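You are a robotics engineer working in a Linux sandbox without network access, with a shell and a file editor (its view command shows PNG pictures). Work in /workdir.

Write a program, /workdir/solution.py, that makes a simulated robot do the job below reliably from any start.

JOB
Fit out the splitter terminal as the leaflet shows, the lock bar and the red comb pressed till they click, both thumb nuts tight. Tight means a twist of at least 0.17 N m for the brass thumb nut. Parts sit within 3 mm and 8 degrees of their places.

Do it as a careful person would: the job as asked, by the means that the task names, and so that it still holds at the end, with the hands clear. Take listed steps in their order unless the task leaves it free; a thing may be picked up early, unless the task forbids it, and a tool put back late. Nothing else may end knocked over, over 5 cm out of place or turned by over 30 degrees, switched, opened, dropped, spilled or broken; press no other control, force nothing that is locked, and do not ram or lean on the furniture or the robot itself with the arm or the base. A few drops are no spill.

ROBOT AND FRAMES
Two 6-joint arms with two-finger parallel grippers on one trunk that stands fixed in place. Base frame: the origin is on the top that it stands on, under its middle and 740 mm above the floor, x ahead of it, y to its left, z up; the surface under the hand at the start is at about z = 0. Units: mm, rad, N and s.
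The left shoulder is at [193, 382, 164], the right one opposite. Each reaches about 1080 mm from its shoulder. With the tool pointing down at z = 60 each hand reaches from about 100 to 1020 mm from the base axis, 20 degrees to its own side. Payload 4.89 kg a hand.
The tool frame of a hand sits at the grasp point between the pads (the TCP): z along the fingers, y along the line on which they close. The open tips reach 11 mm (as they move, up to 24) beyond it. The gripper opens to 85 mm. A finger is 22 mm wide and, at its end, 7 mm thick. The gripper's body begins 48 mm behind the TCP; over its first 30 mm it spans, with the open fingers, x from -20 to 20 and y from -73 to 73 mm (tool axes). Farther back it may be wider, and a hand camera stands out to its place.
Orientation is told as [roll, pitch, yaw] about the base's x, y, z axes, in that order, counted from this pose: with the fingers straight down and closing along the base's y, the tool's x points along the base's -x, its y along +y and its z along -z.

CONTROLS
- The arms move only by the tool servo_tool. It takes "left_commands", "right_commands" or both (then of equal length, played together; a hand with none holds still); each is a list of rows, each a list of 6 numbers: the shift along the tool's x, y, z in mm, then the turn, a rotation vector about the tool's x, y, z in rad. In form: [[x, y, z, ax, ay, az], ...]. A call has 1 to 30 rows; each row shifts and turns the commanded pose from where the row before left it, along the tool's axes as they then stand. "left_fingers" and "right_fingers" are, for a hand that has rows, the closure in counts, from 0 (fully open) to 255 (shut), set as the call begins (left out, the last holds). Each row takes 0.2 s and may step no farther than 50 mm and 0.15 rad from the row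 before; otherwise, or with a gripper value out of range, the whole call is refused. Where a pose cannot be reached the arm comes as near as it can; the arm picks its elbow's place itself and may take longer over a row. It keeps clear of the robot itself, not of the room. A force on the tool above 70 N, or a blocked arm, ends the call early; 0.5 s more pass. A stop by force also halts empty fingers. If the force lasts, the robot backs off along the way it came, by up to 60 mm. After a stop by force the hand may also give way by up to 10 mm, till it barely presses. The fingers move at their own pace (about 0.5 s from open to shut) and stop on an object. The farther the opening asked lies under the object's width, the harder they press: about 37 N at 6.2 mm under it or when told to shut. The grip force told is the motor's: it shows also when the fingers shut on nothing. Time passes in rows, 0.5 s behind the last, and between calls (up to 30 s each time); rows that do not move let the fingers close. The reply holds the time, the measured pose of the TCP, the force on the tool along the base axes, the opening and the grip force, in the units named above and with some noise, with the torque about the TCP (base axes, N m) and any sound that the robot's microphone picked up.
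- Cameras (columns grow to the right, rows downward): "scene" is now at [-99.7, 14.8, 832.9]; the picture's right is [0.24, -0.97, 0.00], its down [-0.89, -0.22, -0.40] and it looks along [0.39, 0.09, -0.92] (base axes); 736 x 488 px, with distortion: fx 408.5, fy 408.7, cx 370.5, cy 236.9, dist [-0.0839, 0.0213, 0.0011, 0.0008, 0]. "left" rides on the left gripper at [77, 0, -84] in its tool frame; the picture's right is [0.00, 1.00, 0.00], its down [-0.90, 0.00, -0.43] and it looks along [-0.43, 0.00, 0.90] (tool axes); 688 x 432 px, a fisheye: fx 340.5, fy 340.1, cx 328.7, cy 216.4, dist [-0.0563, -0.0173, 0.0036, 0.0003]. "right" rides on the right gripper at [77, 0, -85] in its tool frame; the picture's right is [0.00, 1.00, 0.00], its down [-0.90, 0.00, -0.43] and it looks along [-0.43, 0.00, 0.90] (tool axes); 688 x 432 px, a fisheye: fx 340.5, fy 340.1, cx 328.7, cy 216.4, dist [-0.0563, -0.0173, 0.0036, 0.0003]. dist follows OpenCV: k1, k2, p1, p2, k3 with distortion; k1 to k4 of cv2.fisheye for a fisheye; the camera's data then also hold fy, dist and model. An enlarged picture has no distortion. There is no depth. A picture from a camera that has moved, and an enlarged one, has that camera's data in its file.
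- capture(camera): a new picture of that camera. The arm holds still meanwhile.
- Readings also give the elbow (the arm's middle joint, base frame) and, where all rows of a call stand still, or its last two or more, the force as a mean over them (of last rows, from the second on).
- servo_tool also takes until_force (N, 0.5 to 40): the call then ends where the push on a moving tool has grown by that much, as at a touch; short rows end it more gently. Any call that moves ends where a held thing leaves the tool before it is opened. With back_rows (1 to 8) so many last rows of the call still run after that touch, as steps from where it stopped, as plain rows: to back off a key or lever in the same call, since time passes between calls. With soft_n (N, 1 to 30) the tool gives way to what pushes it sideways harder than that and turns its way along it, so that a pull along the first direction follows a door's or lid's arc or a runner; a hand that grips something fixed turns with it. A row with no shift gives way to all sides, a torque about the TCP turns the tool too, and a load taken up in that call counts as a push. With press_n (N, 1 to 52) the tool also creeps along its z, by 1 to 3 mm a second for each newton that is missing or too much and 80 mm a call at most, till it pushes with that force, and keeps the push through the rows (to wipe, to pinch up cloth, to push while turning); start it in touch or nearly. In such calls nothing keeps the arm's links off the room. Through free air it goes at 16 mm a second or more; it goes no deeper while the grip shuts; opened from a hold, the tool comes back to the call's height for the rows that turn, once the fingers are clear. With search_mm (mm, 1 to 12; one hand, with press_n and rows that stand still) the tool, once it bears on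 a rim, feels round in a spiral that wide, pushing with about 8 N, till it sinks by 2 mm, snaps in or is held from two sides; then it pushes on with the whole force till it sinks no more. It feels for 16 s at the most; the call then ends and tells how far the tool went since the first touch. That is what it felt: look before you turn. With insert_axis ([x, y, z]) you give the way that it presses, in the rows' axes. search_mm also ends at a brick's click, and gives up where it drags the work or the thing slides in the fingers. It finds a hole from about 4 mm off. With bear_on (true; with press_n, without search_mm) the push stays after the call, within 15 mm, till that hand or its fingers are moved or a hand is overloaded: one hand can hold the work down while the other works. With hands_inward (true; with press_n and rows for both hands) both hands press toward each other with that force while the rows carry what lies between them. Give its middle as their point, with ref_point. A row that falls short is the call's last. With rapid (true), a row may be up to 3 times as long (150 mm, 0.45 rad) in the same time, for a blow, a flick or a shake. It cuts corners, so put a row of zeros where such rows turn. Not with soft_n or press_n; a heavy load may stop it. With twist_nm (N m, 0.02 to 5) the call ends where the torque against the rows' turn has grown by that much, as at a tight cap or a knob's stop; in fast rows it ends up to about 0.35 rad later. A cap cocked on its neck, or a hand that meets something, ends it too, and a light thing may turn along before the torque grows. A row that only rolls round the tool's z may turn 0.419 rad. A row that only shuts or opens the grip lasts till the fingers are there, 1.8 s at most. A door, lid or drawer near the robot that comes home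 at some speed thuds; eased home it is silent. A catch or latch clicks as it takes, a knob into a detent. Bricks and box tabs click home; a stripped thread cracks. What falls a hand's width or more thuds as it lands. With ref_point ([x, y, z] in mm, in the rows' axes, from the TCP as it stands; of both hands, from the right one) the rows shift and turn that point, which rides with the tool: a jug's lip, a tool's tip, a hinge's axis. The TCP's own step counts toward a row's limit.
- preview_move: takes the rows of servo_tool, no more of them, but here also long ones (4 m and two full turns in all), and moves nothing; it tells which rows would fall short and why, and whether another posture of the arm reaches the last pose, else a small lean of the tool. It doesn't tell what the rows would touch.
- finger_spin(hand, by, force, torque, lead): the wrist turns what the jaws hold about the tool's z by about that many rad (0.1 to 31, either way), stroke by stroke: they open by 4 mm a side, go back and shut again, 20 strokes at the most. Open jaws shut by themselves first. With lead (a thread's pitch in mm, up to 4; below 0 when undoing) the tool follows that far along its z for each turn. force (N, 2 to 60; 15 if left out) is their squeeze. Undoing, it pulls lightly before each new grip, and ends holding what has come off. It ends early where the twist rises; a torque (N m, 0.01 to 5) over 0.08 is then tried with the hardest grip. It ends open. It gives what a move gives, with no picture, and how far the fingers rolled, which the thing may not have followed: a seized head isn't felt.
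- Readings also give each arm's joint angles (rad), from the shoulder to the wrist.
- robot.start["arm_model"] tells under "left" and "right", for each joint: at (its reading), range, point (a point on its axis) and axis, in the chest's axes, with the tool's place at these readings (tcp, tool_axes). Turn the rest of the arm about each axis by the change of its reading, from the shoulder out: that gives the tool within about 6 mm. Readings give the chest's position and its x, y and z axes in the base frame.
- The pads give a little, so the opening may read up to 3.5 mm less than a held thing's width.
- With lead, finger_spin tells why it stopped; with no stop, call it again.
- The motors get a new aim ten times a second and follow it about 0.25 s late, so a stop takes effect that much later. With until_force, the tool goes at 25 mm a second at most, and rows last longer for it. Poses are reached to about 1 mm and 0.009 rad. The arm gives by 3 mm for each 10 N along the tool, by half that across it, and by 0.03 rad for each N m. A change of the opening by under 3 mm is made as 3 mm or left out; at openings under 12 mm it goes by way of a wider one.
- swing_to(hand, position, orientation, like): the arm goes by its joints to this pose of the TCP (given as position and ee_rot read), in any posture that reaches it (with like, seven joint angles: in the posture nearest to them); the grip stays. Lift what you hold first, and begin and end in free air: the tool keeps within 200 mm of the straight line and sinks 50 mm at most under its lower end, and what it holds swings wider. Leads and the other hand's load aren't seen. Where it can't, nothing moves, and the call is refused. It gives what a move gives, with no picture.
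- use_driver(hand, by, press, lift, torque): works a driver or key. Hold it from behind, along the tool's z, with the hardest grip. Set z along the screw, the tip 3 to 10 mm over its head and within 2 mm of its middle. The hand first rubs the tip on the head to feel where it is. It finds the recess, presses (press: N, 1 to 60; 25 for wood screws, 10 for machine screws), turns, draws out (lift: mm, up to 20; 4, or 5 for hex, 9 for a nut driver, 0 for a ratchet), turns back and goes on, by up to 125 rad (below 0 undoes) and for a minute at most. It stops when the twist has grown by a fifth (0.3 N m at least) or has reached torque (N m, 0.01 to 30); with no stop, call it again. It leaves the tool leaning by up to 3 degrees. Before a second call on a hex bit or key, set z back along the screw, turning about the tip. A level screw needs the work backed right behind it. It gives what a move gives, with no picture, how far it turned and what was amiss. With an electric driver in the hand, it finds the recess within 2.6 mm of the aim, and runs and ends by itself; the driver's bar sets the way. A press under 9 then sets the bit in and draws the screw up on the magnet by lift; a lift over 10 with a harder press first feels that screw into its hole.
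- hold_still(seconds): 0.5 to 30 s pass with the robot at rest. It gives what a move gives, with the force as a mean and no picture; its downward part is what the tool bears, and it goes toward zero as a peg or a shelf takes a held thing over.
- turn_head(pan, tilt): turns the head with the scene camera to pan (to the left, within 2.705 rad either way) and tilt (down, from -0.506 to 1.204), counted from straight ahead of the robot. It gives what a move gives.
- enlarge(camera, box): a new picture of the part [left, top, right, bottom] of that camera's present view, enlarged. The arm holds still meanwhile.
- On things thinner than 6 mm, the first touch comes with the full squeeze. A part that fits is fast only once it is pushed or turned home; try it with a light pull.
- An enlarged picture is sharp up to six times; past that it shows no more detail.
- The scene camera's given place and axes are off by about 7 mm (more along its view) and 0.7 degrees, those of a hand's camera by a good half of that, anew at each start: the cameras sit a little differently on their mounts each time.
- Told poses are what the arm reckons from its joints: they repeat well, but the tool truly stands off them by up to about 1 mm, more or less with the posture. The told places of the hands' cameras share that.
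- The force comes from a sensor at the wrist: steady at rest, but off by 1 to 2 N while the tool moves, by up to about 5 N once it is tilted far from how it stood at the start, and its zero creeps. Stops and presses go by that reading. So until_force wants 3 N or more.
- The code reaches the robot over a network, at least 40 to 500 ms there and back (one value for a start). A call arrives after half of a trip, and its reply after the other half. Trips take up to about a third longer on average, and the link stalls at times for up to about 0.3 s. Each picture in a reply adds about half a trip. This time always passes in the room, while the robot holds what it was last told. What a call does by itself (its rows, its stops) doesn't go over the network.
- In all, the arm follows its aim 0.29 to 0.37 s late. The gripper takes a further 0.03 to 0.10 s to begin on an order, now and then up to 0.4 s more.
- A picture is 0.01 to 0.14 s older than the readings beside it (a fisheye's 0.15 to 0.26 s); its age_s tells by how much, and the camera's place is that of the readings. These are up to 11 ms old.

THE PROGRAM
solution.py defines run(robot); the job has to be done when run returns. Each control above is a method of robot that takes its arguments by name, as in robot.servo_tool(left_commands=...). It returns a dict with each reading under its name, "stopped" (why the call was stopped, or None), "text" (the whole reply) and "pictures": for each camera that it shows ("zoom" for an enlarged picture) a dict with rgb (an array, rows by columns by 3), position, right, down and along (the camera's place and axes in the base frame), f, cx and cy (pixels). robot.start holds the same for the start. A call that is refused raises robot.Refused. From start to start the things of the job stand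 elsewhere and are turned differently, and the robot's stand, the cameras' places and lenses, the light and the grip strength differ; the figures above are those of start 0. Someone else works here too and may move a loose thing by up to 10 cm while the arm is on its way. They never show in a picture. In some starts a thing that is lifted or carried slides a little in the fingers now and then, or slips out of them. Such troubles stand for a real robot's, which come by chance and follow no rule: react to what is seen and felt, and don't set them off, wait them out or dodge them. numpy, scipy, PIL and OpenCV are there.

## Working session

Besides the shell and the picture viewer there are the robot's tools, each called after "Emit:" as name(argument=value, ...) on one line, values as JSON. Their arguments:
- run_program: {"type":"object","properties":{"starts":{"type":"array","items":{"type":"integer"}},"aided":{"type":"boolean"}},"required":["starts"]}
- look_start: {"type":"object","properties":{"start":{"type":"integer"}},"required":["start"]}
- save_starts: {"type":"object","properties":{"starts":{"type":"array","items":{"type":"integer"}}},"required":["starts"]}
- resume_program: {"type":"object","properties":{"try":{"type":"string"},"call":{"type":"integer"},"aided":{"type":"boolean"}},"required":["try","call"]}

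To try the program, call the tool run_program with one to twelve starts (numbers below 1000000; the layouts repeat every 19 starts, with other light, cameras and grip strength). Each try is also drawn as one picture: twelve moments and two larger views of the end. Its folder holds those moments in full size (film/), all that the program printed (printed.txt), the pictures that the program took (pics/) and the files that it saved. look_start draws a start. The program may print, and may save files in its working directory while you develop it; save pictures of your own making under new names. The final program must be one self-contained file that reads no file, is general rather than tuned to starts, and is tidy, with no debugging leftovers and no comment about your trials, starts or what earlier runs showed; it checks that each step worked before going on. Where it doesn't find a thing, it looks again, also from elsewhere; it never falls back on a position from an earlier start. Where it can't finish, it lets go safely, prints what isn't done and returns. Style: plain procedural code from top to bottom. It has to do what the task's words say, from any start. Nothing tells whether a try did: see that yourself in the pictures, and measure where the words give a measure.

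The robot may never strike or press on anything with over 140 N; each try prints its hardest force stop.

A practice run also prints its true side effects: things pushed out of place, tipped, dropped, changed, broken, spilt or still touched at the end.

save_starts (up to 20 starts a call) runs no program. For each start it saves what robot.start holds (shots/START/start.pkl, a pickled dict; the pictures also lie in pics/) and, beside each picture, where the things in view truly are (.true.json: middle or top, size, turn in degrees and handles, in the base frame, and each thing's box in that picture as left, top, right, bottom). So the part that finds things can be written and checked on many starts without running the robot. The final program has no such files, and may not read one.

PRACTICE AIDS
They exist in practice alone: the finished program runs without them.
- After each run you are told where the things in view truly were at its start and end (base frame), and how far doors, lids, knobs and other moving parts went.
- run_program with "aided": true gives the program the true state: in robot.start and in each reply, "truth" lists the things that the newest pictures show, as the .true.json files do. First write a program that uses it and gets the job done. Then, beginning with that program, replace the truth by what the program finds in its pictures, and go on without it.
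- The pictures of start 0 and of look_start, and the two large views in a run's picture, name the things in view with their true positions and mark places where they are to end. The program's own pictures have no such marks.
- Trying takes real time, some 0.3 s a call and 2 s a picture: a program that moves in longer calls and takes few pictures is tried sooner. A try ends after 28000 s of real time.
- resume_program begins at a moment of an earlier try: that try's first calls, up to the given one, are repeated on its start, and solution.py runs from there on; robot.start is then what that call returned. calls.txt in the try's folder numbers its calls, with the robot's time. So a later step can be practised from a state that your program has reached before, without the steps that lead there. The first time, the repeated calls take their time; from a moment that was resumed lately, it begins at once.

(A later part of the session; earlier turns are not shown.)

```bash
cd /workdir; cat src/d_find.py src/e0_fallen.py
```

```text
# ---------------------------------------------------------------- finding things

def top_view(view, area, z, grain):
    """The picture laid on a level plane: its points, their log colour and which of them show."""
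    x, y = np.meshgrid(np.arange(*area[:2], grain), np.arange(*area[2:], grain))
    points = np.stack([x, y, 0 * x + z], -1)
    uv = shown(view, np.eye(4), points)
    return points, np.log(sample(smoothed(view, 0.8), uv) ** 2 + 4), framed(view, uv)


def spots(paint, points, half, turns, least):
    """Places (x, y, yaw) where a rectangle of paint stands out from its surroundings, best first."""
    grain = points[0, 1, 0] - points[0, 0, 0]
    band = max(1.5 * grain, 0.3 * min(half))
    n = int((np.hypot(*half) + band) / grain) + 1
    x, y = np.mgrid[-n:n + 1, -n:n + 1][::-1] * grain
    scores = []
    for a in turns:
        out = np.maximum(np.abs(x * np.cos(a) + y * np.sin(a)) - half[0],
                         np.abs(y * np.cos(a) - x * np.sin(a)) - half[1])
        inside, around = out <= 0, (out > 0) & (out < band)
        scores.append(cv2.filter2D(paint.astype(np.float32), -1, inside / inside.sum() - around / around.sum()))
    best, turn = np.max(scores, 0), np.argmax(scores, 0)
    width = 2 * int(min(half) / grain) + 3
    peaks = np.argwhere((best >= cv2.dilate(best, np.ones((width, width)))) & (best > least))
    peaks = sorted(map(tuple, peaks), key=lambda at: -best[at])
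    return [(*points[at][:2], turns[turn[at]]) for at in peaks]


def find_housing(view):
    """The housing's pose from a picture of the whole bench, and how well it agrees."""
    points, colour, seen = top_view(view, (0, 700, -550, 550), 10, 6.0)
    blueness = colour[..., 2] - colour[..., 0]
    grey = np.clip((blueness - np.percentile(blueness[seen], 30)) / 0.2, 0, 1) * seen
    best = (None, 0)
    for x, y, yaw in spots(grey, points, (90, 140), np.radians(np.arange(-90, 90, 5)), 0.15)[:4]:
        for turn in (0, np.pi):
            T = search(HOUSING, view, [flat(x, y, 0, yaw + turn + a) @ flat(25) for a in (-0.05, 0, 0.05)], 18, 3)
            T = fit(HOUSING, view, T, (5, 5, 4, 0.005, 0.005, 0.03))
            best = max(best, (T, agreement(HOUSING, view, T)), key=lambda found: found[1])
    return best


def find_leaflet(view):
    """The middle of the foot of the leaflet that stands behind the housing, or None."""
    starts = [now.housing @ flat(165, -5, 0, yaw) @ LEAFLET_LEAN for yaw in np.radians(np.arange(-7, 7.1, 1))]
    T = fit(LEAFLET, view, search(LEAFLET, view, starts, 57.5, 2.5), (3, 3, 3, 0.01, 0.01, 0.01), (5, 4, 3))
    return T @ inv(LEAFLET_LEAN) if agreement(LEAFLET, view, T, 2) > 0.4 else None


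def paint_of(name, colour):
    """How much each point looks like that part, from its log colour counted from the bench's."""
    r, g, b = np.moveaxis(colour, -1, 0)
    blue = np.minimum((b - r - 0.25) / 0.2, (b - g - 0.1) / 0.12)
    grey, yellow = (b - r) / 0.2, (np.minimum(r, g) - b - 0.1) / 0.3
    black = np.minimum((-g - 0.3) / 0.5, np.minimum(grey + 0.7, 2.7 - grey))
    paint = {"green adapter": (g - np.maximum(r, b)) / 0.08, "blue adapter": blue, "drum": blue, "cover": blue,
             "lock bar": (r - b - 0.1) / 0.2, "comb": (r - g - 0.1) / 0.3,
             "grommet": black, "splitter": np.maximum(grey, yellow),
             "spacer": np.minimum(grey, 3.2 - grey), "thumb nut": np.maximum(yellow, np.minimum(grey, g / 0.1)),
             "cassette": np.minimum(b / 0.25, 3 - grey)}
    return np.clip(paint[name], 0, 1)


def along_bar(view, T, reach):
    """The lock bar's long edges leave its place along them open: find that by its ends."""
    return search(BAR_ENDS, view, [T @ flat(x) for x in range(-reach, reach + 1, 8)], (4, 0), 0.5)


def model_for(name, view, T):
    return KINDS[name].near if zoom(view, T) > 2.2 else KINDS[name]


def confirmed(name, view, T, within=1.2):
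    """How well the picture agrees with the part at that pose, from 0 to 1."""
    share = agreement(model_for(name, view, T), view, T, within)
    return min(share, 0.35 + agreement(BAR_ENDS, view, T, 1.3 * within)) if name == "lock bar" else share


def settle(name, view, T, radius, swing):
    """Fit a part that lies level within radius mm and swing rad of T."""
    kind = KINDS[name]
    step = 2 / kind.size[0] * kind.turns + 1e-4
    count = int(swing / step) * kind.turns
    T = search(kind, view, [T @ flat(yaw=k * step) for k in range(-count, count + 1)], radius, 1.25)
    reach = max(2.5, 1.1 * zoom(view, T))
    sigma, reaches = (2, 2, 0.2, 0.002, 0.002, step), (reach, reach, max(0.6 * reach, 2), 2)
    if name == "lock bar":
        T = along_bar(view, fit(kind, view, T, sigma, reaches), 72)
    T, model = fit(kind, view, T, sigma, reaches), model_for(name, view, T)
    return T if model is kind else fit(model, view, search(model, view, [T], (5, 1), 0.5), sigma, reaches)


def covers(name, T, points, margin):
    """Which points lie over the part's footprint, grown by the margin."""
    local, size = carry(inv(T), points)[..., :2], KINDS[name].size
    if KINDS[name].turns:
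        return (np.abs(local) < size[:2] + margin).all(-1)
    return np.linalg.norm(local, axis=-1) < size[0] + margin


def blocked(view, points):
    """Which points of the bench lie behind the robot, the housing or the furniture."""
    eye = view["eye"][:3, 3]
    rays = unit(points - eye)
    hidden = screened(view, points) | (np.abs(carry(inv(now.housing), points)[:, 1]) > 590)
    for *centre, radius in view["balls"]:
        hidden |= (rays @ (centre - eye)) > np.sqrt(max(((centre - eye) ** 2).sum() - (radius + 3) ** 2, 0))
    for into, half in now.furniture:
        hull = np.c_[np.vstack([np.eye(3), -np.eye(3)]), -np.tile(half, 2)]
        hidden |= behind(hull, carry(into, eye), carry(into, points), 0)
    return hidden


def colour_patches(name, half, points, paint):
    """Places (x, y, yaw, how far off that may be) where the part's colour shows."""
    patch = cv2.connectedComponents((paint > 0.5).astype(np.uint8))[1]
    paint = paint * ((np.bincount(patch.ravel())[patch] < 3 * np.prod(half + 5)) | (patch == 0))
    turns = np.linspace(0, np.pi, int(half[0] / 2) if KINDS[name].turns else 1, endpoint=False)
    return [(*place, 5 + min(half[0] / 4, 10)) for place in spots(paint, points, half, turns, 0.3)[:8]]


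def edge_patches(half, points, colour, seen):
    """The same for any patch of sharp edges that is large enough and belongs to nothing known."""
    edges = cv2.morphologyEx(colour, cv2.MORPH_GRADIENT, np.ones((3, 3))).max(-1) > 0.25
    edges &= cv2.erode(seen.astype(np.uint8), np.ones((5, 5))) > 0
    edges[edges] = block_gap(np.pad(points[edges], ((0, 0), (0, 1)))[:, None], now.shell + now.furniture) > 8
    for part in now.parts:
        edges &= ~covers(part.name, part.pose, points, 8)
    count, patch = cv2.connectedComponents(cv2.dilate(edges.astype(np.uint8), np.ones((3, 3))))
    places = []
    for k in range(1, count):
        (x, y), sides, angle = cv2.minAreaRect(points[patch == k][:, :2].astype(np.float32))
        if max(sides) > 1.3 * half[0] and min(sides) > 1.2 * half[1]:
            yaw = np.radians(angle + 90 * (sides[1] > sides[0]))
            places.append((x, y, yaw, np.clip(max(sides) / 2 - half[0] + 6, 10, 26)))
    return places[:14]


def doubt_of(name, T):
    """What a find there is still worth, after those that have proved false."""
    return 0.75 ** sum(ghost.name == name and apart(ghost.pose, T) < 8 for ghost in now.ghosts)


def scan(view, area, names, by_colour=True):
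    """The parts of these kinds that the picture shows within the area, as (quality, name, pose).
    Glare can take a part's colour away: without by_colour, its edges alone count."""
    view = dict(view, screens=view["screens"] + [(SHELL, now.housing)])
    points, colour, seen = top_view(view, area, 9, 2.0)
    seen[seen] = ~blocked(view, points[seen])
    if seen.sum() < 100:
        return []
    usual = np.median(colour[seen], 0)
    levels = np.clip((colour - usual) * seen[..., None] * 128 + 128.5, 0, 255).astype(np.uint8)
    bench = usual + cv2.medianBlur(levels, 91) / 128 - 1
    eye, found = view["eye"][:3, 3], []
    for name in sorted(set(names), key=lambda name: (-KINDS[name].size[0], name)):
        kind = KINDS[name]
        half = np.array({"cover": (12, 6), "drum": (18, 18)}.get(name, kind.size[:2]))
        for x, y, yaw, radius in (colour_patches(name, half, points, paint_of(name, colour - bench) * seen)
                                  if by_colour else edge_patches(half, points, colour, seen)):
            ground = sample(bench, [[((x - area[0]) / 2, (y - area[2]) / 2)]])
            x, y = eye[:2] + ((x, y) - eye[:2]) * (eye[2] - 0.8 * kind.size[2]) / (eye[2] - 9)
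            if any(quality > 0.6 and covers(*part, (x, y, 0), 5) for quality, *part in found):
                continue
            T = settle(name, view, flat(x, y, 0, yaw), radius, np.pi / 2 if half[0] < 21 else 14 / half[0])
            gap = block_gap(np.r_[T[:2, 3], 4, 0][None, None], now.shell)[0]
            if gap < 4:
                continue
            grid = np.linspace(-0.8, 0.8, 7)
            uv = shown(view, T, [[(a * half[0], b * half[1], kind.size[2]) for a in grid] for b in grid])
            likeness = paint_of(name, np.log(sample(smoothed(view, 0.8), uv) ** 2 + 4) - ground) * framed(view, uv)
            least = 0 if by_colour or kind is ADAPTER else 0.8
            quality = confirmed(name, view, T) * np.clip(likeness.mean() / 0.45, least, 1)
            found.append((quality * doubt_of(name, T) * (1 if gap > min(kind.size[1], 9) + 2 else 0.65), name, T))
    return found

# ---------------------------------------------------------------- finding a part that has fallen

COLOUR_WORTH = 0.6


def news_in(view, name):
    """The picture with what is new in it: edges, and the part's colour, where no known thing explains them."""
    view, size = dict(view, screens=view["screens"] + [(TABS, now.housing)]), view["rgb"].shape[1::-1]
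    u, v = np.meshgrid(np.arange(1.5, size[0], 4), np.arange(1.5, size[1], 4))
    rays = np.c_[(u.ravel() - view["cx"]) / view["f"], (v.ravel() - view["cy"]) / view["f"], np.ones(u.size)]
    rays = rays @ view["eye"][:3, :3].T
    ground = view["eye"][:3, 3] - rays / np.minimum(rays[:, 2:], -0.1) * (view["eye"][2, 3] - 5)
    free = ~blocked(view, ground)
    bench = free & ~blocked(dict(view, screens=[(SHELL, now.housing)]), ground)
    colour = np.log(smoothed(view, 0.8) ** 2 + 4)
    colour = colour - np.median(sample(colour, np.dstack([u, v])).reshape(-1, 3)[bench if bench.any() else free], 0)
    paint = paint_of("lock bar" if name == "thumb nut" else name, colour)
    fresh = cv2.erode(cv2.resize(free.reshape(u.shape).astype(np.uint8), size), np.ones((9, 9)), borderValue=0)
    things = [(HOUSING, now.housing)] + [(KINDS[step.name].whole, now.housing @ step.pose) for step in now.done]
    things += [(KINDS[part.name].whole, part.pose) for part in now.parts if framed(view, shown(view, part.pose, UP))]
    screens, new_paint = [thing for thing in things if thing[0] is not KINDS["cover"]], paint * fresh
    for model, T in things + [(SHELL, now.housing)]:
        others = dict(view, screens=[thing for thing in screens if thing[1] is not T])
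        for at in shown(view, T, outline(model, others, T, 1.5)[0]).round().astype(int).tolist() * (model is not SHELL):
            cv2.circle(fresh, at, 2, 0, -1)
        for solid in model.solids:
            corners = cv2.convexHull(shown(view, T, solid).clip(-5000, 5000).astype(np.int32))
            inside = cv2.fillConvexPoly(0 * fresh, corners, 1)
            if cv2.mean(paint, inside)[0] > 0.3:
                new_paint[cv2.dilate(inside, np.ones((5, 5))) > 0] = 0.3
    edges = thin_edges(view, 1.0, np.sqrt(np.abs(slopes(view, 3.0)))) * fresh
    return dict({**view, "new edges": edges}, fresh=fresh.astype(np.float32), screens=view["screens"] + screens, parts=things[1:],
                paint=cv2.GaussianBlur(cv2.dilate(new_paint, np.ones((3, 3))), (0, 0), 1.5))


def edge_dots(model, count):
    """Points spread over the model's edges, each with its piece of edge, and which show from each side."""
    a, b = model.ends[:, 0], model.ends[:, 1]
    length = np.linalg.norm(b - a, axis=1)
    along = np.r_[0, np.cumsum(length * model.sharp)]
    at = np.r_[np.interp((np.arange(count) + 0.5) / count * along[-1], along, np.arange(len(along))),
               np.flatnonzero(~model.sharp) + 0.5]
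    edge = at.astype(int)
    points = a[edge] + (at % 1)[:, None] * (b - a)[edge]
    pieces = unit(b - a)[edge] * np.where(model.sharp, along[-1] / count, length)[edge, None]
    height, turn = np.linspace(-1, 1, 600), np.arange(600) * 2.4
    sides = np.c_[np.sqrt(1 - height ** 2)[:, None] * np.c_[np.cos(turn), np.sin(turn)], height]
    shows = np.array([edges_facing(model, eye)[edge] & in_sight(model, eye, points, edge) for eye in 260 * sides])
    keep = shows.any(0)
    return SimpleNamespace(points=points[keep], pieces=pieces[keep], sides=sides.astype(np.float32), shows=shows[:, keep],
                           length=(shows @ np.linalg.norm(pieces, axis=1)).mean())


def rough_scores(dots, views, poses, blur):
    """For many poses at once: how much of the new edges and of the part's colour each explains."""
    score = 0
    for view in views:
        into = (inv(view["eye"]) @ poses).astype(np.float32)
        turn, shift = into[:, :3, :3], into[:, :3, 3]
        shows = dots.shows[(np.einsum("nij,ni->nj", turn, shift) @ dots.sides.T).argmin(1)]
        (x, y, z), (dx, dy, dz) = ((turn.reshape(-1, 3) @ v.T.astype(np.float32)).reshape(len(poses), 3, -1).swapaxes(0, 1)
                                   for v in (dots.points, dots.pieces))
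        z = z + shift[:, 2:]
        x, y = (x + shift[:, :1]) / z, (y + shift[:, 1:2]) / z
        du, dv = dx - x * dz, dy - y * dz
        size, uv = np.hypot(du, dv) + 1e-6, np.dstack([view["f"] * x + view["cx"], view["f"] * y + view["cy"]])
        field = sample(edge_field(view, blur), uv, cv2.BORDER_CONSTANT)
        match = (field[..., 0] * (dv * dv - du * du) - field[..., 1] * 2 * du * dv) * (2.5 * blur) / size ** 2
        score = score + ((np.clip(match, 0, 1) - 0.2) * size * shows).sum(1) / dots.length
        score = score + COLOUR_WORTH * sample(view["paint"], uv, cv2.BORDER_CONSTANT).mean(1)
    return score


def fine_score(kind, dots, views, T):
    """The same for one pose, with hidden edges left out; and the share of its edges that is confirmed."""
    gain = total = colour = 0
    for view in views:
        colour += sample(view["paint"], shown(view, T, dots.points[None]), cv2.BORDER_CONSTANT).mean()
        found = edge_matches(kind.whole, view, T, 3.5, 3)
        if found:
            length = sample(view["fresh"], found.uv[None])[0] * 3 / zoom(view, T)
            gain, total = gain + length @ (found.weight * (np.abs(found.off) < 1.4)), total + length @ found.share
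    return (gain - 0.4 * total) / dots.length + COLOUR_WORTH * colour, gain / (total + 0.1 * dots.length), colour / len(views)


def random_poses(kind, dots, views, spot, reach, dice):
    """Poses that put a point of the part's edges where all the pictures show something new."""
    cells = carry(spot, np.mgrid[-reach:reach:2, -reach:reach:2, 2:66:2].reshape(3, -1, 32).transpose(1, 2, 0))
    busy, count = np.ones(cells.shape[:2]), 80000
    for view in views:
        density = cv2.GaussianBlur(np.abs(view["new edges"]), (0, 0), 1.5 * zoom(view, spot))
        news = np.minimum(density * zoom(view, spot), 0.25) * (0.4 + view["paint"])
        busy *= sample(news, shown(view, np.eye(4), cells), cv2.BORDER_CONSTANT) + 0.004
    anchors = cells.reshape(-1, 3)[dice.choice(busy.size, count, p=busy.ravel() / busy.sum())]
    tilts = dice.normal(0, 1, (count, 3)) * (min(0.4, 12 / kind.size[1]), min(0.4, 12 / kind.size[0]), 0)
    tilts[:count // 2, 0] = dice.uniform(-np.pi, np.pi, count // 2)
    turns = Rotation.from_euler("xyz", tilts + dice.uniform(0, 2 * np.pi, (count, 1)) * UP).as_matrix()
    if kind.size[0] < 30:
        turns[:count // 2] = Rotation.random(count // 2, dice).as_matrix()
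    poses = np.tile(np.eye(4), (count, 1, 1))
    poses[:, :3, :3] = turns
    poses[:, :3, 3] = anchors - np.einsum("nij,nj->ni", turns, dice.choice(dots.points, count))
    return poses


def jolted(kind, poses, size, dice):
    """The poses, each shifted and turned about the part's middle by about that many mm."""
    half = kind.size * (1, 1, 0.5)
    jolt = dice.normal(0, size, (len(poses), 6)) * (dice.random((len(poses), 6)) < 0.5)
    steps = np.tile(np.eye(4), (len(poses), 1, 1))
    steps[:, :3, :3] = Rotation.from_rotvec(jolt[:, 3:] / np.sqrt(half @ half - half ** 2) * 1.5).as_matrix()
    steps[:, :3, 3] = jolt[:, :3] * (max(1, half[0] / 25), 1, 1) + half[2] * (UP - steps[:, :3, 2])
    return poses @ steps


def best_of_each_tilt(poses, score, count):
    """Indices of the best poses among the upright ones, the leaning, the lying, and so on."""
    order = np.argsort(-score)
    band = np.round(np.arccos(np.clip(poses[order, 2, 2], -1, 1)) / (np.pi / 6))
    return [order[band == k][:count] for k in range(7)]


def likely_poses(kind, dots, views, spot, reach):
    """Random poses, improved step by step on ever sharper pictures. Returns the best of them."""
    dice, corners = np.random.default_rng(reach), np.c_[slab(*kind.size[:2] * 0.7, 0, kind.size[2]), np.ones(8)]

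    def scores(poses, blur):
        sunk = np.minimum(poses[:, 2] @ corners.T + 2, 0).min(1)
        return 0.1 * sunk + np.concatenate([rough_scores(dots, views, some, round(blur * zoom(views[0], spot), 1))
                                            for some in np.array_split(poses, len(poses) // 1500 + 1)])

    poses = random_poses(kind, dots, views, spot, reach, dice)
    for size, count, rounds in ((2.5, 800, 15), (1.6, 400, 40), (1.0, 200, 80), (0.6, 80, 100)):
        score = scores(poses, size)
        best = np.concatenate(best_of_each_tilt(poses, score, count))
        poses, score = poses[best], score[best]
        for _ in range(rounds):
            tried = jolted(kind, poses, size, dice)
            gained = scores(tried, size)
            poses[gained > score], score = tried[gained > score], np.maximum(score, gained)
    return poses[np.concatenate(best_of_each_tilt(poses, score, 1))]


def find_fallen(name, views, spot):
    """How well the pictures show the part in any position near the spot, and its pose."""
    kind, found = KINDS[name], []
    views, dots, foot = [news_in(view, name) for view in views], edge_dots(kind.whole, 110), flat(z=-kind.size[2] / 2)
    taken = [b for model, T in views[0]["parts"] for b in blocks_of(model.solids, T)]
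    for reach in (130, int(kind.size[0]) + 8):
        for start, flip in itertools.product(likely_poses(kind, dots, views, spot, reach), (0, np.pi)):
            T = start @ inv(foot) @ pose(turn=(flip, 0, 0))
            x = adjust(kind.whole, views, lambda v, x: inv(v["eye"]) @ T @ twist(x) @ foot,
                       (2, 2, 2, 0.1, 0.1, 0.1), (4, 3, 2.5), 4)
            T = T @ twist(x) @ foot
            score, quality, colour = fine_score(kind, dots, views, T)
            possible = block_gap(np.r_[(T @ inv(foot))[:3, 3], 0][None, None], taken)[0] > -2
            doubt = doubt_of(name, T) * possible * (colour > 0.2 or kind is not ADAPTER)
            found.append((doubt * (score + 0.02 * T[2, 2]), doubt * min(quality, 0.75 * score), T))
        _, quality, best = max(found, key=lambda f: f[0])
        spot = flattened(best @ inv(foot))
    now.found = found  # DEV
    now.views = views  # DEV
    if not kind.turns:
        best = best @ flat(yaw=np.arctan2(best[2, 1], best[2, 0]))      # its y axis level
    return quality, best
```

```bash
cd /workdir; cat src/e_arm.py src/f_look.py
```

```text
# ---------------------------------------------------------------- the arms and the room they need

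def tip_depth(width):
    """How far the finger tips reach beyond the TCP at this opening."""
    return np.sqrt(57.1 ** 2 - (width / 2 - 4.9) ** 2) - 32


def links(hand, tcp, axis):
    """The arm's joints, elbow up, for rows of TCP positions and tool axes."""
    side = SIDES[hand]
    shoulder = np.array([60.0, 420 * side, 164]) + 0 * tcp
    wrist = tcp - 242 * axis
    x, y, _ = (wrist - shoulder).T
    heading = np.arctan2(y, x) + side * np.arcsin(134 / np.maximum(np.hypot(x, y), 134))
    ahead = np.stack([np.cos(heading), np.sin(heading), 0 * x], 1)
    inward = side * np.cross(ahead, UP)
    across = side * np.cross(axis, inward)
    fifth = unit(across)
    span = wrist + 100 * fifth - shoulder
    u, v = (span * ahead).sum(1), span[:, 2]
    bend = np.arccos(np.clip((u * u + v * v - 425 ** 2 - 392.2 ** 2) / (2 * 425 * 392.2), -1, 1))
    lift = np.arctan2(u, v) - np.arctan2(392.2 * np.sin(bend), 425 + 392.2 * np.cos(bend))
    elbow = shoulder + 425 * (np.sin(lift)[:, None] * ahead + np.cos(lift)[:, None] * UP)
    free = ((np.hypot(x, y) > 165) & (np.abs(heading) < 2.5) & (bend > 0.3) & (bend < 2.745)
            & (lift > -1.3) & (np.linalg.norm(across, axis=1) > 0.5))
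    return SimpleNamespace(shoulder=shoulder, elbow=elbow, wrist=wrist, fifth=fifth, inward=inward, free=free)


def stance_of(hand, poses):
    """Tool poses as rows of position, lean (two numbers) and the last joint's angle."""
    x, axis, tcp = poses[:, :3, 0], poses[:, :3, 2], poses[:, :3, 3]
    fifth = links(hand, tcp, axis).fifth
    spin = np.arctan2((np.cross(fifth, x) * axis).sum(1), (fifth * x).sum(1))
    return np.c_[tcp, -axis[:, :2], spin]


def poses_of(hand, stances):
    tcp, lean, spin = stances[:, :3], stances[:, 3:5], stances[:, 5:]
    axis = -np.c_[lean, np.sqrt(1 - (lean ** 2).sum(1))]
    fifth = links(hand, tcp, axis).fifth
    x = np.cos(spin) * fifth + np.sin(spin) * np.cross(axis, fifth)
    poses = np.tile(np.eye(4), (len(tcp), 1, 1))
    poses[:, :3] = np.stack([x, np.cross(axis, x), axis, tcp], 2)
    return poses


def hand_balls(width):
    """Balls (x, y, z, radius) that fill the gripper and its camera, in the tool frame."""
    tip, y = tip_depth(width), width / 2
    finger = [(x, y + 3.5, tip - 3.5, 3.5) for x in (-8, -2.7, 2.7, 8)]
    finger += [(x, y + 6.7, tip - z, 6.7) for x in (-5, 5) for z in (12, 22, 33)]
    finger += [(0, y + 14, tip - 55, 20), (0, 40 + width / 7, width / 3 - 73, 22), (0, 46, -85, 24)]
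    body = [(0, 0, -80, 38), (0, 0, -110, 42), (0, 0, -145, 42), (-40, 0, -88, 19), (-40, 0, -115, 19),
            (55, 0, -112, 20), (81, -10, -99, 25), (81, 10, -99, 25)]
    return np.vstack([finger, np.array(finger) * (1, -1, 1, 1), body])


def arm_balls(hand, poses, carried):
    """Balls that fill the arm, as its root, its middle and its end with what that carries."""
    axis, tcp = poses[:, :3, 2], poses[:, :3, 3]
    a = links(hand, tcp, axis)
    side, first = a.inward, a.wrist + 100 * a.fifth
    root = [(a.shoulder - 120 * UP, 72), (a.shoulder - 60 * UP, 62), (a.shoulder + 10 * UP, 62)]
    root += [(a.shoulder + d * side, 62) for d in (60, 110, 160)]
    root += [(a.shoulder + 138 * side + t * (a.elbow - a.shoulder), 55) for t in np.linspace(0.12, 0.88, 7)]
    middle = [(a.elbow + d * side, 60) for d in (160, 80, 7)]
    middle += [(a.elbow + 7 * side + t * (first - 134 * side - a.elbow), 44) for t in np.linspace(0.12, 1, 8)]
    middle += [(first - d * side, 43) for d in (145, 60, 0)]
    end = [(a.wrist + 50 * a.fifth, 42), (a.wrist - 15 * axis, 44), (a.wrist + 45 * axis, 42)]
    end += [(poses[:, :3, :3] @ ball[:3] + tcp, ball[3]) for ball in carried]
    return [np.stack([np.c_[p, np.full(len(p), r)] for p, r in group], 1) for group in (root, middle, end)], a.free


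def mast_balls():
    c, s = np.cos(now.pan), np.sin(now.pan)
    balls = [(0, 0, 10, 56), (0, 0, 55, 42)] + [(d * c, d * s, 92, 26) for d in (-25, 0, 27, 54)]
    balls += [(-100 * t * c, -100 * t * s, 100 + 730 * t, 28 + 50 * t) for t in np.linspace(0.04, 1, 18)]
    return np.array([balls])


def ball_gap(A, B):
    between = np.linalg.norm(A[:, :, None, :3] - B[:, None, :, :3], axis=-1)
    return (between - A[:, :, None, 3] - B[:, None, :, 3]).min((1, 2))


def room_left(hand, poses, carried, beside=None):
    """For each tool pose, the millimetres to spare toward the robot itself and the furniture."""
    poses = np.reshape(poses, (-1, 4, 4))
    (root, middle, end), free = arm_balls(hand, poses, carried)
    there = tool(other(hand)) if beside is None else beside
    partner = np.hstack(arm_balls(other(hand), there[None], hand_balls(85))[0])
    moving = np.hstack([root[:, 3:], middle, end])
    spare = np.min([ball_gap(end, root) - 27 + now.slack, ball_gap(moving, partner) - 27 + now.slack,
                    ball_gap(moving, mast_balls()) - 4, block_gap(moving, now.furniture) - 6,
                    block_gap(np.hstack([middle, end[:, :3]]), now.low_ground)], 0)
    return np.where(free & (np.abs(stance_of(hand, poses)[:, 5]) < 2.97), spare, -99)


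# ---------------------------------------------------------------- moving

STILL = [[0] * 6]


def call(control, **arguments):
    now.reply = {**now.reply, "heard": "", **getattr(now.robot, control)(**arguments)}
    now.heard |= "snap" in str(now.reply["heard"]) or "click" in str(now.reply["heard"])
    return now.reply


def rows_through(poses):
    return [six_of(inv(A) @ B).tolist() for A, B in zip(poses, poses[1:])]


def servo(hand, rows, width=None, **options):
    """Play rows; width (mm) is the opening to ask for. Returns why the robot stopped, or None."""
    if width is not None:
        options[hand + "_fingers"] = int(np.clip(round((85.2 - width) * 3), 0, 255))
    for first in range(0, len(rows), 30):
        if call("servo_tool", **{hand + "_commands": rows[first:first + 30]}, **options)["stopped"]:
            break
    return now.reply["stopped"]


def on_grid(hand, goal, pivot=(0, 0, 0)):
    """The arm moves in whole millimetres and half degrees: the nearest such pose, for the pivot point."""
    here, notch = tool(hand), np.radians(0.5)
    turn = Rotation.from_matrix(goal[:3, :3] @ here[:3, :3].T).as_rotvec()
    T = pose(turn=np.round(turn / notch) * notch) @ here
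    T[:3, 3] += carry(goal, pivot) - carry(T, pivot)
    T[:3, 3] = here[:3, 3] + np.round(T[:3, 3] - here[:3, 3])
    return T


def straight(hand, goal, step=25, pause=0, **options):
    """Go straight to the goal in rows of at most step mm, then stand still for pause rows."""
    start = tool(hand)
    way = six_of(inv(start) @ goal)
    n = int(max(np.linalg.norm(way[:3]) / step, np.linalg.norm(way[3:]) / 0.12)) + 1
    rows = rows_through([start @ twist(way * k / n) for k in range(n + 1)])
    return servo(hand, rows + STILL * pause, **options)


def path_through(hand, stances):
    """Tool poses along a chain of stances, near enough to each other to be the ends of rows."""
    path = [stances[:1]]
    for a, b in zip(stances, stances[1:]):
        poses = poses_of(hand, np.linspace(a, b, 25))
        steps = np.array([six_of(inv(A) @ B) for A, B in zip(poses, poses[1:])])
        size = np.maximum(np.linalg.norm(steps[:, :3], axis=1) / 40, np.linalg.norm(steps[:, 3:], axis=1) / 0.125)
        gone = np.r_[0, np.cumsum(size + 1e-6)]
        share = np.interp(np.linspace(0, gone[-1], int(gone[-1]) + 2)[1:], gone, np.linspace(0, 1, 25))
        path.append(a + share[:, None] * (b - a))
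    return poses_of(hand, np.vstack(path))


def route(hand, goal, carried, beside=None):
    """Free poses from where the hand is to the goal, above all that lies on the bench, or None."""
    def spare(poses):
        low = block_gap(arm_balls(hand, poses, carried)[0][2], now.low_ground)
        return np.minimum(room_left(hand, poses, carried, beside), low)

    ends = np.array([tool(hand), goal])
    first, last = stance_of(hand, ends)
    least = min(0, spare(ends).min()) - 1
    dice = np.random.default_rng(0)
    for attempt in range(250):
        shares = [(), (0.5,), (0, 1), (0.3, 0.7)][attempt and attempt % 3 + 1]
        vias = np.array([first + share * (last - first) for share in shares]).reshape(-1, 6)
        size = min(25 + 3 * attempt, 180)
        vias[:, :3] += dice.normal((0, 0, 0.6), 0.5, (len(vias), 3)) * size
        vias[:, 3:] *= dice.uniform(0.3, 1.1, (len(vias), 3)) ** (attempt > 10)
        stances = np.vstack([first, vias, last])
        if spare(poses_of(hand, stances)).min() > least:
            path = path_through(hand, stances)
            if spare(path).min() > least:
                return path
    return None


def part_balls(name):
    """Balls that fill the lowest and the highest layer of a part."""
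    x, y, z = KINDS[name].size - 4
    return np.array(list(itertools.product(np.linspace(-x, x, int(x / 7) + 2), np.linspace(-y, y, int(y / 10) + 2), (4, z), [4])))


def carried_by(hand, width=None):
    """Balls that fill the hand, at its present opening or the one asked for, and its load."""
    balls = hand_balls(opening(hand) if width is None else width)
    if now.held and now.held.hand == hand:
        load = part_balls(now.held.name)
        balls = np.vstack([balls, np.c_[carry(now.held.pose, load[:, :3]), load[:, 3]]])
    return balls


def travel(hand, goal, width=None):
    """Go to the goal by a free way. Returns whether the hand got there."""
    for _ in range(3):
        path = route(hand, goal, carried_by(hand, width))
        if path is None or servo(hand, rows_through(path), width):
            return False
        miss = six_of(inv(goal) @ tool(hand))
        if np.linalg.norm(miss[:3]) < 8 and np.linalg.norm(miss[3:]) < 0.04:
            return True
    return False


def rest_pose(hand):
    """High up, with the shoulder turned away from the work."""
    return flat(190, 170 * SIDES[hand], 620, -0.8 * SIDES[hand]) @ DOWN


def rest(hand):
    return np.linalg.norm(tool(hand)[:3, 3] - rest_pose(hand)[:3, 3]) < 15 or travel(hand, rest_pose(hand))


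def turn_head(pan):
    """Turn the head, once both arms are out of its way. Returns whether it stands so."""
    if pan != now.pan and rest("left") and rest("right"):
        call("turn_head", pan=pan, tilt=1.2)
        now.pan = pan
    return pan == now.pan

# ---------------------------------------------------------------- looking

def finger_screen(width):
    tip, y = tip_depth(width), width / 2
    return shape(both([
        box(-12, 12, y + 2, y + 8.5, tip - 40, tip + 1),
        rect(-13, 13, y + 3, y + 15, tip - 5) + rect(-20, 20, y + 1, y + 34, tip - 50) + rect(-20, 20, 0, 73, -70),
        box(-38, 21, 0, 40, -80, -48)]))


def snap(camera, place=None, corners=None):
    """A new picture: the whole one, or enlarged to the corners (points in the frame of place)."""
    if place is None:
        view = now.wide[camera] = as_view(call("capture", camera=camera)["pictures"][camera], camera)
    else:
        wide = as_view(now.wide[camera], camera)
        uv = shown(wide, place, corners)
        size = np.array(wide["rgb"].shape[1::-1])
        low = np.clip(uv.min(0), 0, size - 40)
        high = np.clip(uv.max(0), low + 40, size)
        reply = call("enlarge", camera=camera, box=[int(v) for v in (*low, *high)])
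        view = as_view(reply["pictures"]["zoom"], camera)
    view["balls"] = np.vstack([mast_balls()[0, :12]] + [
        np.hstack(arm_balls(hand, tool(hand)[None], hand_balls(opening(hand)))[0][:1 if hand == camera else 3])[0]
        for hand in SIDES])
    if camera in SIDES:
        view["screens"] = [(finger_screen(opening(camera)), tool(camera))]
    return view


def set_furniture(leaflet=None):
    """What the arms keep away from. The bench's fixtures stand at fixed places round the housing."""
    H = now.housing
    now.furniture = [block(H, 400, 1200, -900, 900, 0, 320),        # the bench opposite
                     block(H, -500, 400, 636, 1200, 0, 280),        # the neighbour's bench
                     block(H, -15, 1200, -1400, -695, -50, 830),    # the reel rack
                     block(H, 250, 345, 433, 528, 0, 84),           # the roll of labels
                     block(H, 238, 400, -565, -350, 0, 115)]        # the box of connectors
    if leaflet is None:
        now.furniture.append(block(H @ flat(125) @ LEAFLET_LEAN, 0, 315, -280, 280, -120, 0))
    else:
        now.furniture += [block(leaflet @ LEAFLET_LEAN, 0, 315, -211, 211, -10, 0),
                          block(leaflet, 5, 195, -211, 211, 0, 8), block(leaflet, 100, 195, -211, 211, 0, 170)]
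    now.shell = [block(H, -115, 65, -139.5, 139.5, 0, 11), block(H, -112, 71, -58, 58, 0, 31),
                 block(H, -112, 65, -139.5, 139.5, 0, 31), block(H, -28, 28, -70, 70, 0, 55),
                 block(H, 24, 50, -163, 163, 0, 9), block(H, -86, -60, -163, 163, 0, 9)]
    now.low_ground = [block(H, -900, 900, -900, 900, -50, 26), block(H, -118, 68, -142, 142, 0, 37),
                      block(H, -8, 8, -66, 66, 0, 58)]


def sight_housing(view, reach):
    """The housing as this picture has it, looked for within reach mm of where it is thought to be."""
    toward = unit(view["eye"][:3, 3] - now.housing[:3, 3])
    T = search(HOUSING, view, [pose(d * toward) @ now.housing for d in range(-18, 19, 6)], reach, 3)
    T = search(HOUSING, view, [pose(d * toward) @ T @ flat(yaw=a) for d in (-3, 0, 3) for a in (-0.02, 0, 0.02)], 3, 1)
    T = fit(HOUSING, view, T, (6, 6, 8, 0.015, 0.015, 0.02), (10, 7, 7, 5, 3.5, 2.5, 2))
    return T if agreement(HOUSING, view, T) > 0.5 else None


def calibrate(hand):
    """Find how the hand's camera sits on its mount, from the housing seen from several sides."""
    sights = []
    for yaw, pitch in ((-0.9, 0), (0, 0.35), (0.9, 0), (0, -0.05), (-0.5, 0.2), (0.5, 0.2)):
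        goal = now.housing @ flat(-30, 0, 0, yaw - 0.5 * SIDES[hand]) @ pose((0, 0, 150), (0, pitch, 0)) @ DOWN
        if len(sights) < 4 and room_left(hand, goal, hand_balls(85))[0] > 0 and travel(hand, goal, 85):
            straight(hand, goal, pause=2)
            view = snap(hand, now.housing, box(-115, 65, -140, 140, 0, 30))
            seen = sight_housing(view, 36)
            if seen is not None:
                sights.append((view["told"], inv(view["eye"]) @ seen))
    if len(sights) < 3:
        return False

    def misfit(x):
        H = now.housing @ twist(x[6:])
        errors = [six_of(inv(H) @ told @ twist(x[:6]) @ seen) / np.repeat((0.3, 0.002), 3) for told, seen in sights]
        return np.r_[np.ravel(errors), x[:6] / (5, 5, 8, 0.01, 0.01, 0.01), six_of(H)[2:5] / (0.4, 0.001, 0.001)]

    solved = least_squares(misfit, np.zeros(12), x_scale=np.tile(np.repeat((1, 0.003), 3), 2), loss="soft_l1")
    now.mount[hand] = twist(solved.x[:6])
    now.housing = now.housing @ twist(solved.x[6:])
    log("calibrated", hand, len(sights), solved.x[:6] * np.repeat((1, 1000), 3), six_of(now.housing) * np.repeat((1, 1000), 3), np.abs(solved.fun).max())  # DEV
    return True


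def calibrate_head():
    """Find how the scene camera sits on its mount, from the housing; then find the leaflet with it."""
    snap("scene")
    view = snap("scene", now.housing, box(-120, 260, -290, 290, 0, 30))
    seen = sight_housing(view, 30)
    if seen is not None:
        now.mount["scene"] = inv(view["told"]) @ now.housing @ inv(seen) @ view["eye"]
        set_furniture(find_leaflet(dict(view, eye=view["told"] @ now.mount["scene"])))
    return seen is not None


def set_up():
    """Find the housing, if need be from elsewhere, and calibrate the cameras. Returns whether that worked."""
    for hand in SIDES:
        straight(hand, raised(tool(hand), 370 - tool(hand)[2, 3]), 40)
    for pan in (None, 0, 0.3, -0.3):
        view = snap("scene") if pan is not None and turn_head(pan) else now.wide["scene"]
        now.housing, quality = find_housing(view)
        log("housing", quality)  # DEV
        if quality > 0.35:
            set_furniture()
            if all(rest(other(hand)) and calibrate(hand) for hand in SIDES) and turn_head(0) and calibrate_head():
                return True
    return False


def note_parts(found, least):
    """Bring the list of loose parts up to date with what was found. Returns the parts seen."""
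    seen = []
    for quality, name, T in sorted(found, key=lambda part: -part[0] - KINDS[part[1]].size[0] / 500):
        if quality < 0.28 or any(covers(p.name, p.pose, T[:3, 3], 8) or covers(name, T, p.pose[:3, 3], 8) for p in seen):
            continue
        known = [p for p in now.parts if p.name == name and covers(name, p.pose, T[:3, 3], 2)]
        if known:
            known[0].pose, known[0].quality = flattened(T), quality
            seen.append(known[0])
        elif quality > least and sum(p.name == name for p in seen) < now.wanted.count(name):
            seen.append(SimpleNamespace(name=name, pose=flattened(T), quality=quality))
            now.parts.append(seen[-1])
    return seen


def area_round(T, dx, dy):
    return T[0, 3] - dx, T[0, 3] + dx, T[1, 3] - dy, T[1, 3] + dy


def missing():
    """The kinds of which fewer parts are known than are still wanted."""
    return {name for name in now.wanted if sum(p.name == name for p in now.parts) < now.wanted.count(name)}


def survey():
    """List the loose parts from enlarged pictures of the whole bench, with both arms out of the way."""
    for hand in SIDES:
        rest(hand)
    turn_head(0)
    centres = [now.housing @ flat(x, y) for x in (-170, 160) for y in (-340, 0, 340)]
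    tiles = [(snap("scene", centre, slab(190, 250, 0, 20)), area_round(centre, 200, 260)) for centre in centres]
    now.parts = []
    found = [part for view, area in tiles for part in scan(view, area, now.wanted)]
    note_parts(found, 0.45)
    if missing():
        log("by edges", missing())  # DEV
        note_parts(found + [part for view, area in tiles for part in scan(view, area, missing(), False)], 0.38)
    for k, (view, area) in enumerate(tiles):  # DEV
        keep(view, "d%03d_tile%d" % (DBG.calls, k))  # DEV


def pictures_of(spot, count):
    """Pictures of a spot of the bench, taken by one hand from sides as far apart as there is room for."""
    goals = np.array([spot @ flat(yaw=k * np.pi / 6) @ pose(turn=(0, pitch, 0)) @ flat(25, 0, 180) @ DOWN
                      for pitch in (-0.25, 0.15, 0.55) for k in range(12)])
    rooms = {hand: room_left(hand, goals, hand_balls(85), rest_pose(other(hand))) for hand in SIDES}
    hand = max(SIDES, key=lambda hand: (rooms[hand] > 0).sum() + SIDES[hand] * spot[1, 3] / 100)
    eyes, views = (goals @ now.on_tool[hand])[:, :3, 3], []
    worth, apartness = np.minimum(rooms[hand], 20) + 50 * (goals[:, 2, 2] < -0.95), np.full(len(goals), 150.0)
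    untried = rooms[hand] > 0
    while len(views) < count and untried.any() and rest(other(hand)):
        k = np.where(untried, worth + apartness, -99).argmax()
        untried[k] = False
        if travel(hand, goals[k], 85):
            servo(hand, STILL * 2)
            views.append(snap(hand, spot, rod(0, 0, 115, 0, 30)))
            apartness = np.minimum(apartness, np.linalg.norm(eyes - eyes[k], axis=1))
            untried &= apartness > 50
    return views


def last_seen(name):
    return now.last_seen.get(name, flat(60))


def turned_over(name, T):
    return T @ pose((0, 0, KINDS[name].size[2]), (np.pi, 0, 0))


def look_round(name, spot):
    """Look for a part near the spot, however it may lie, and list it as the one to take next.
    Returns whether it was found."""
    for _ in range(2):
        views = pictures_of(spot, 3)
        if len(views) < 2:
            return False
        found = scan(views[0], area_round(spot, 140, 140), now.wanted)
        note_parts(found, 1)
        note_parts([part for part in found if part[1] != name], 0.75)
        quality, T = find_fallen(name, views, spot)
        log("fallen", name, len(views), quality, (inv(now.housing) @ T)[:3, 3], "tilt", np.arccos(np.clip(T[2, 2], -1, 1)), "off", apart(T, spot))  # DEV
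        for k, view in enumerate(views):  # DEV
            show("fallen%d" % k, view, [(KINDS[name].whole, T)])  # DEV
        if quality < (0.45 if KINDS[name].size[0] < 25 else 0.37):
            return False
        if apart(T, spot) < 60:
            break
        spot = flat(*T[:2, 3])
    if name == "lock bar" and T[:3, 2] @ last_seen(name)[:3, 2] < 0:        # its top and underside look alike
        T = turned_over(name, T)
    now.fallen = SimpleNamespace(name=name, pose=flattened(T) if lies_flat(T) else T, quality=quality)
    now.parts = [p for p in now.parts if p.name != name or apart(p.pose, T) > 12] + [now.fallen]
    return True


def search_spots():
    """Spots from which all of the bench can be seen. None stands for a survey of the whole, and comes first."""
    return [None] + [now.housing @ flat(x, y) for x in range(-390, 300, 135) for y in range(-480, 481, 160)]


def locate(name):
    """The parts of that kind to choose from. A lost one is looked for where it may have got to, and if none
    is known, over the whole bench."""
    def known():
        return [now.fallen] if now.fallen else [p for p in now.parts if p.name == name]

    while now.leads and not now.fallen:
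        if not look_round(name, now.leads[-1]):
            now.leads.pop()
    now.unsearched.sort(key=lambda T: -1 if T is None else apart(T, last_seen(name)))
    while now.unsearched and not known():
        spot = now.unsearched.pop(0)
        if spot is None:
            survey()
        else:
            look_round(name, spot)
    return known()
```

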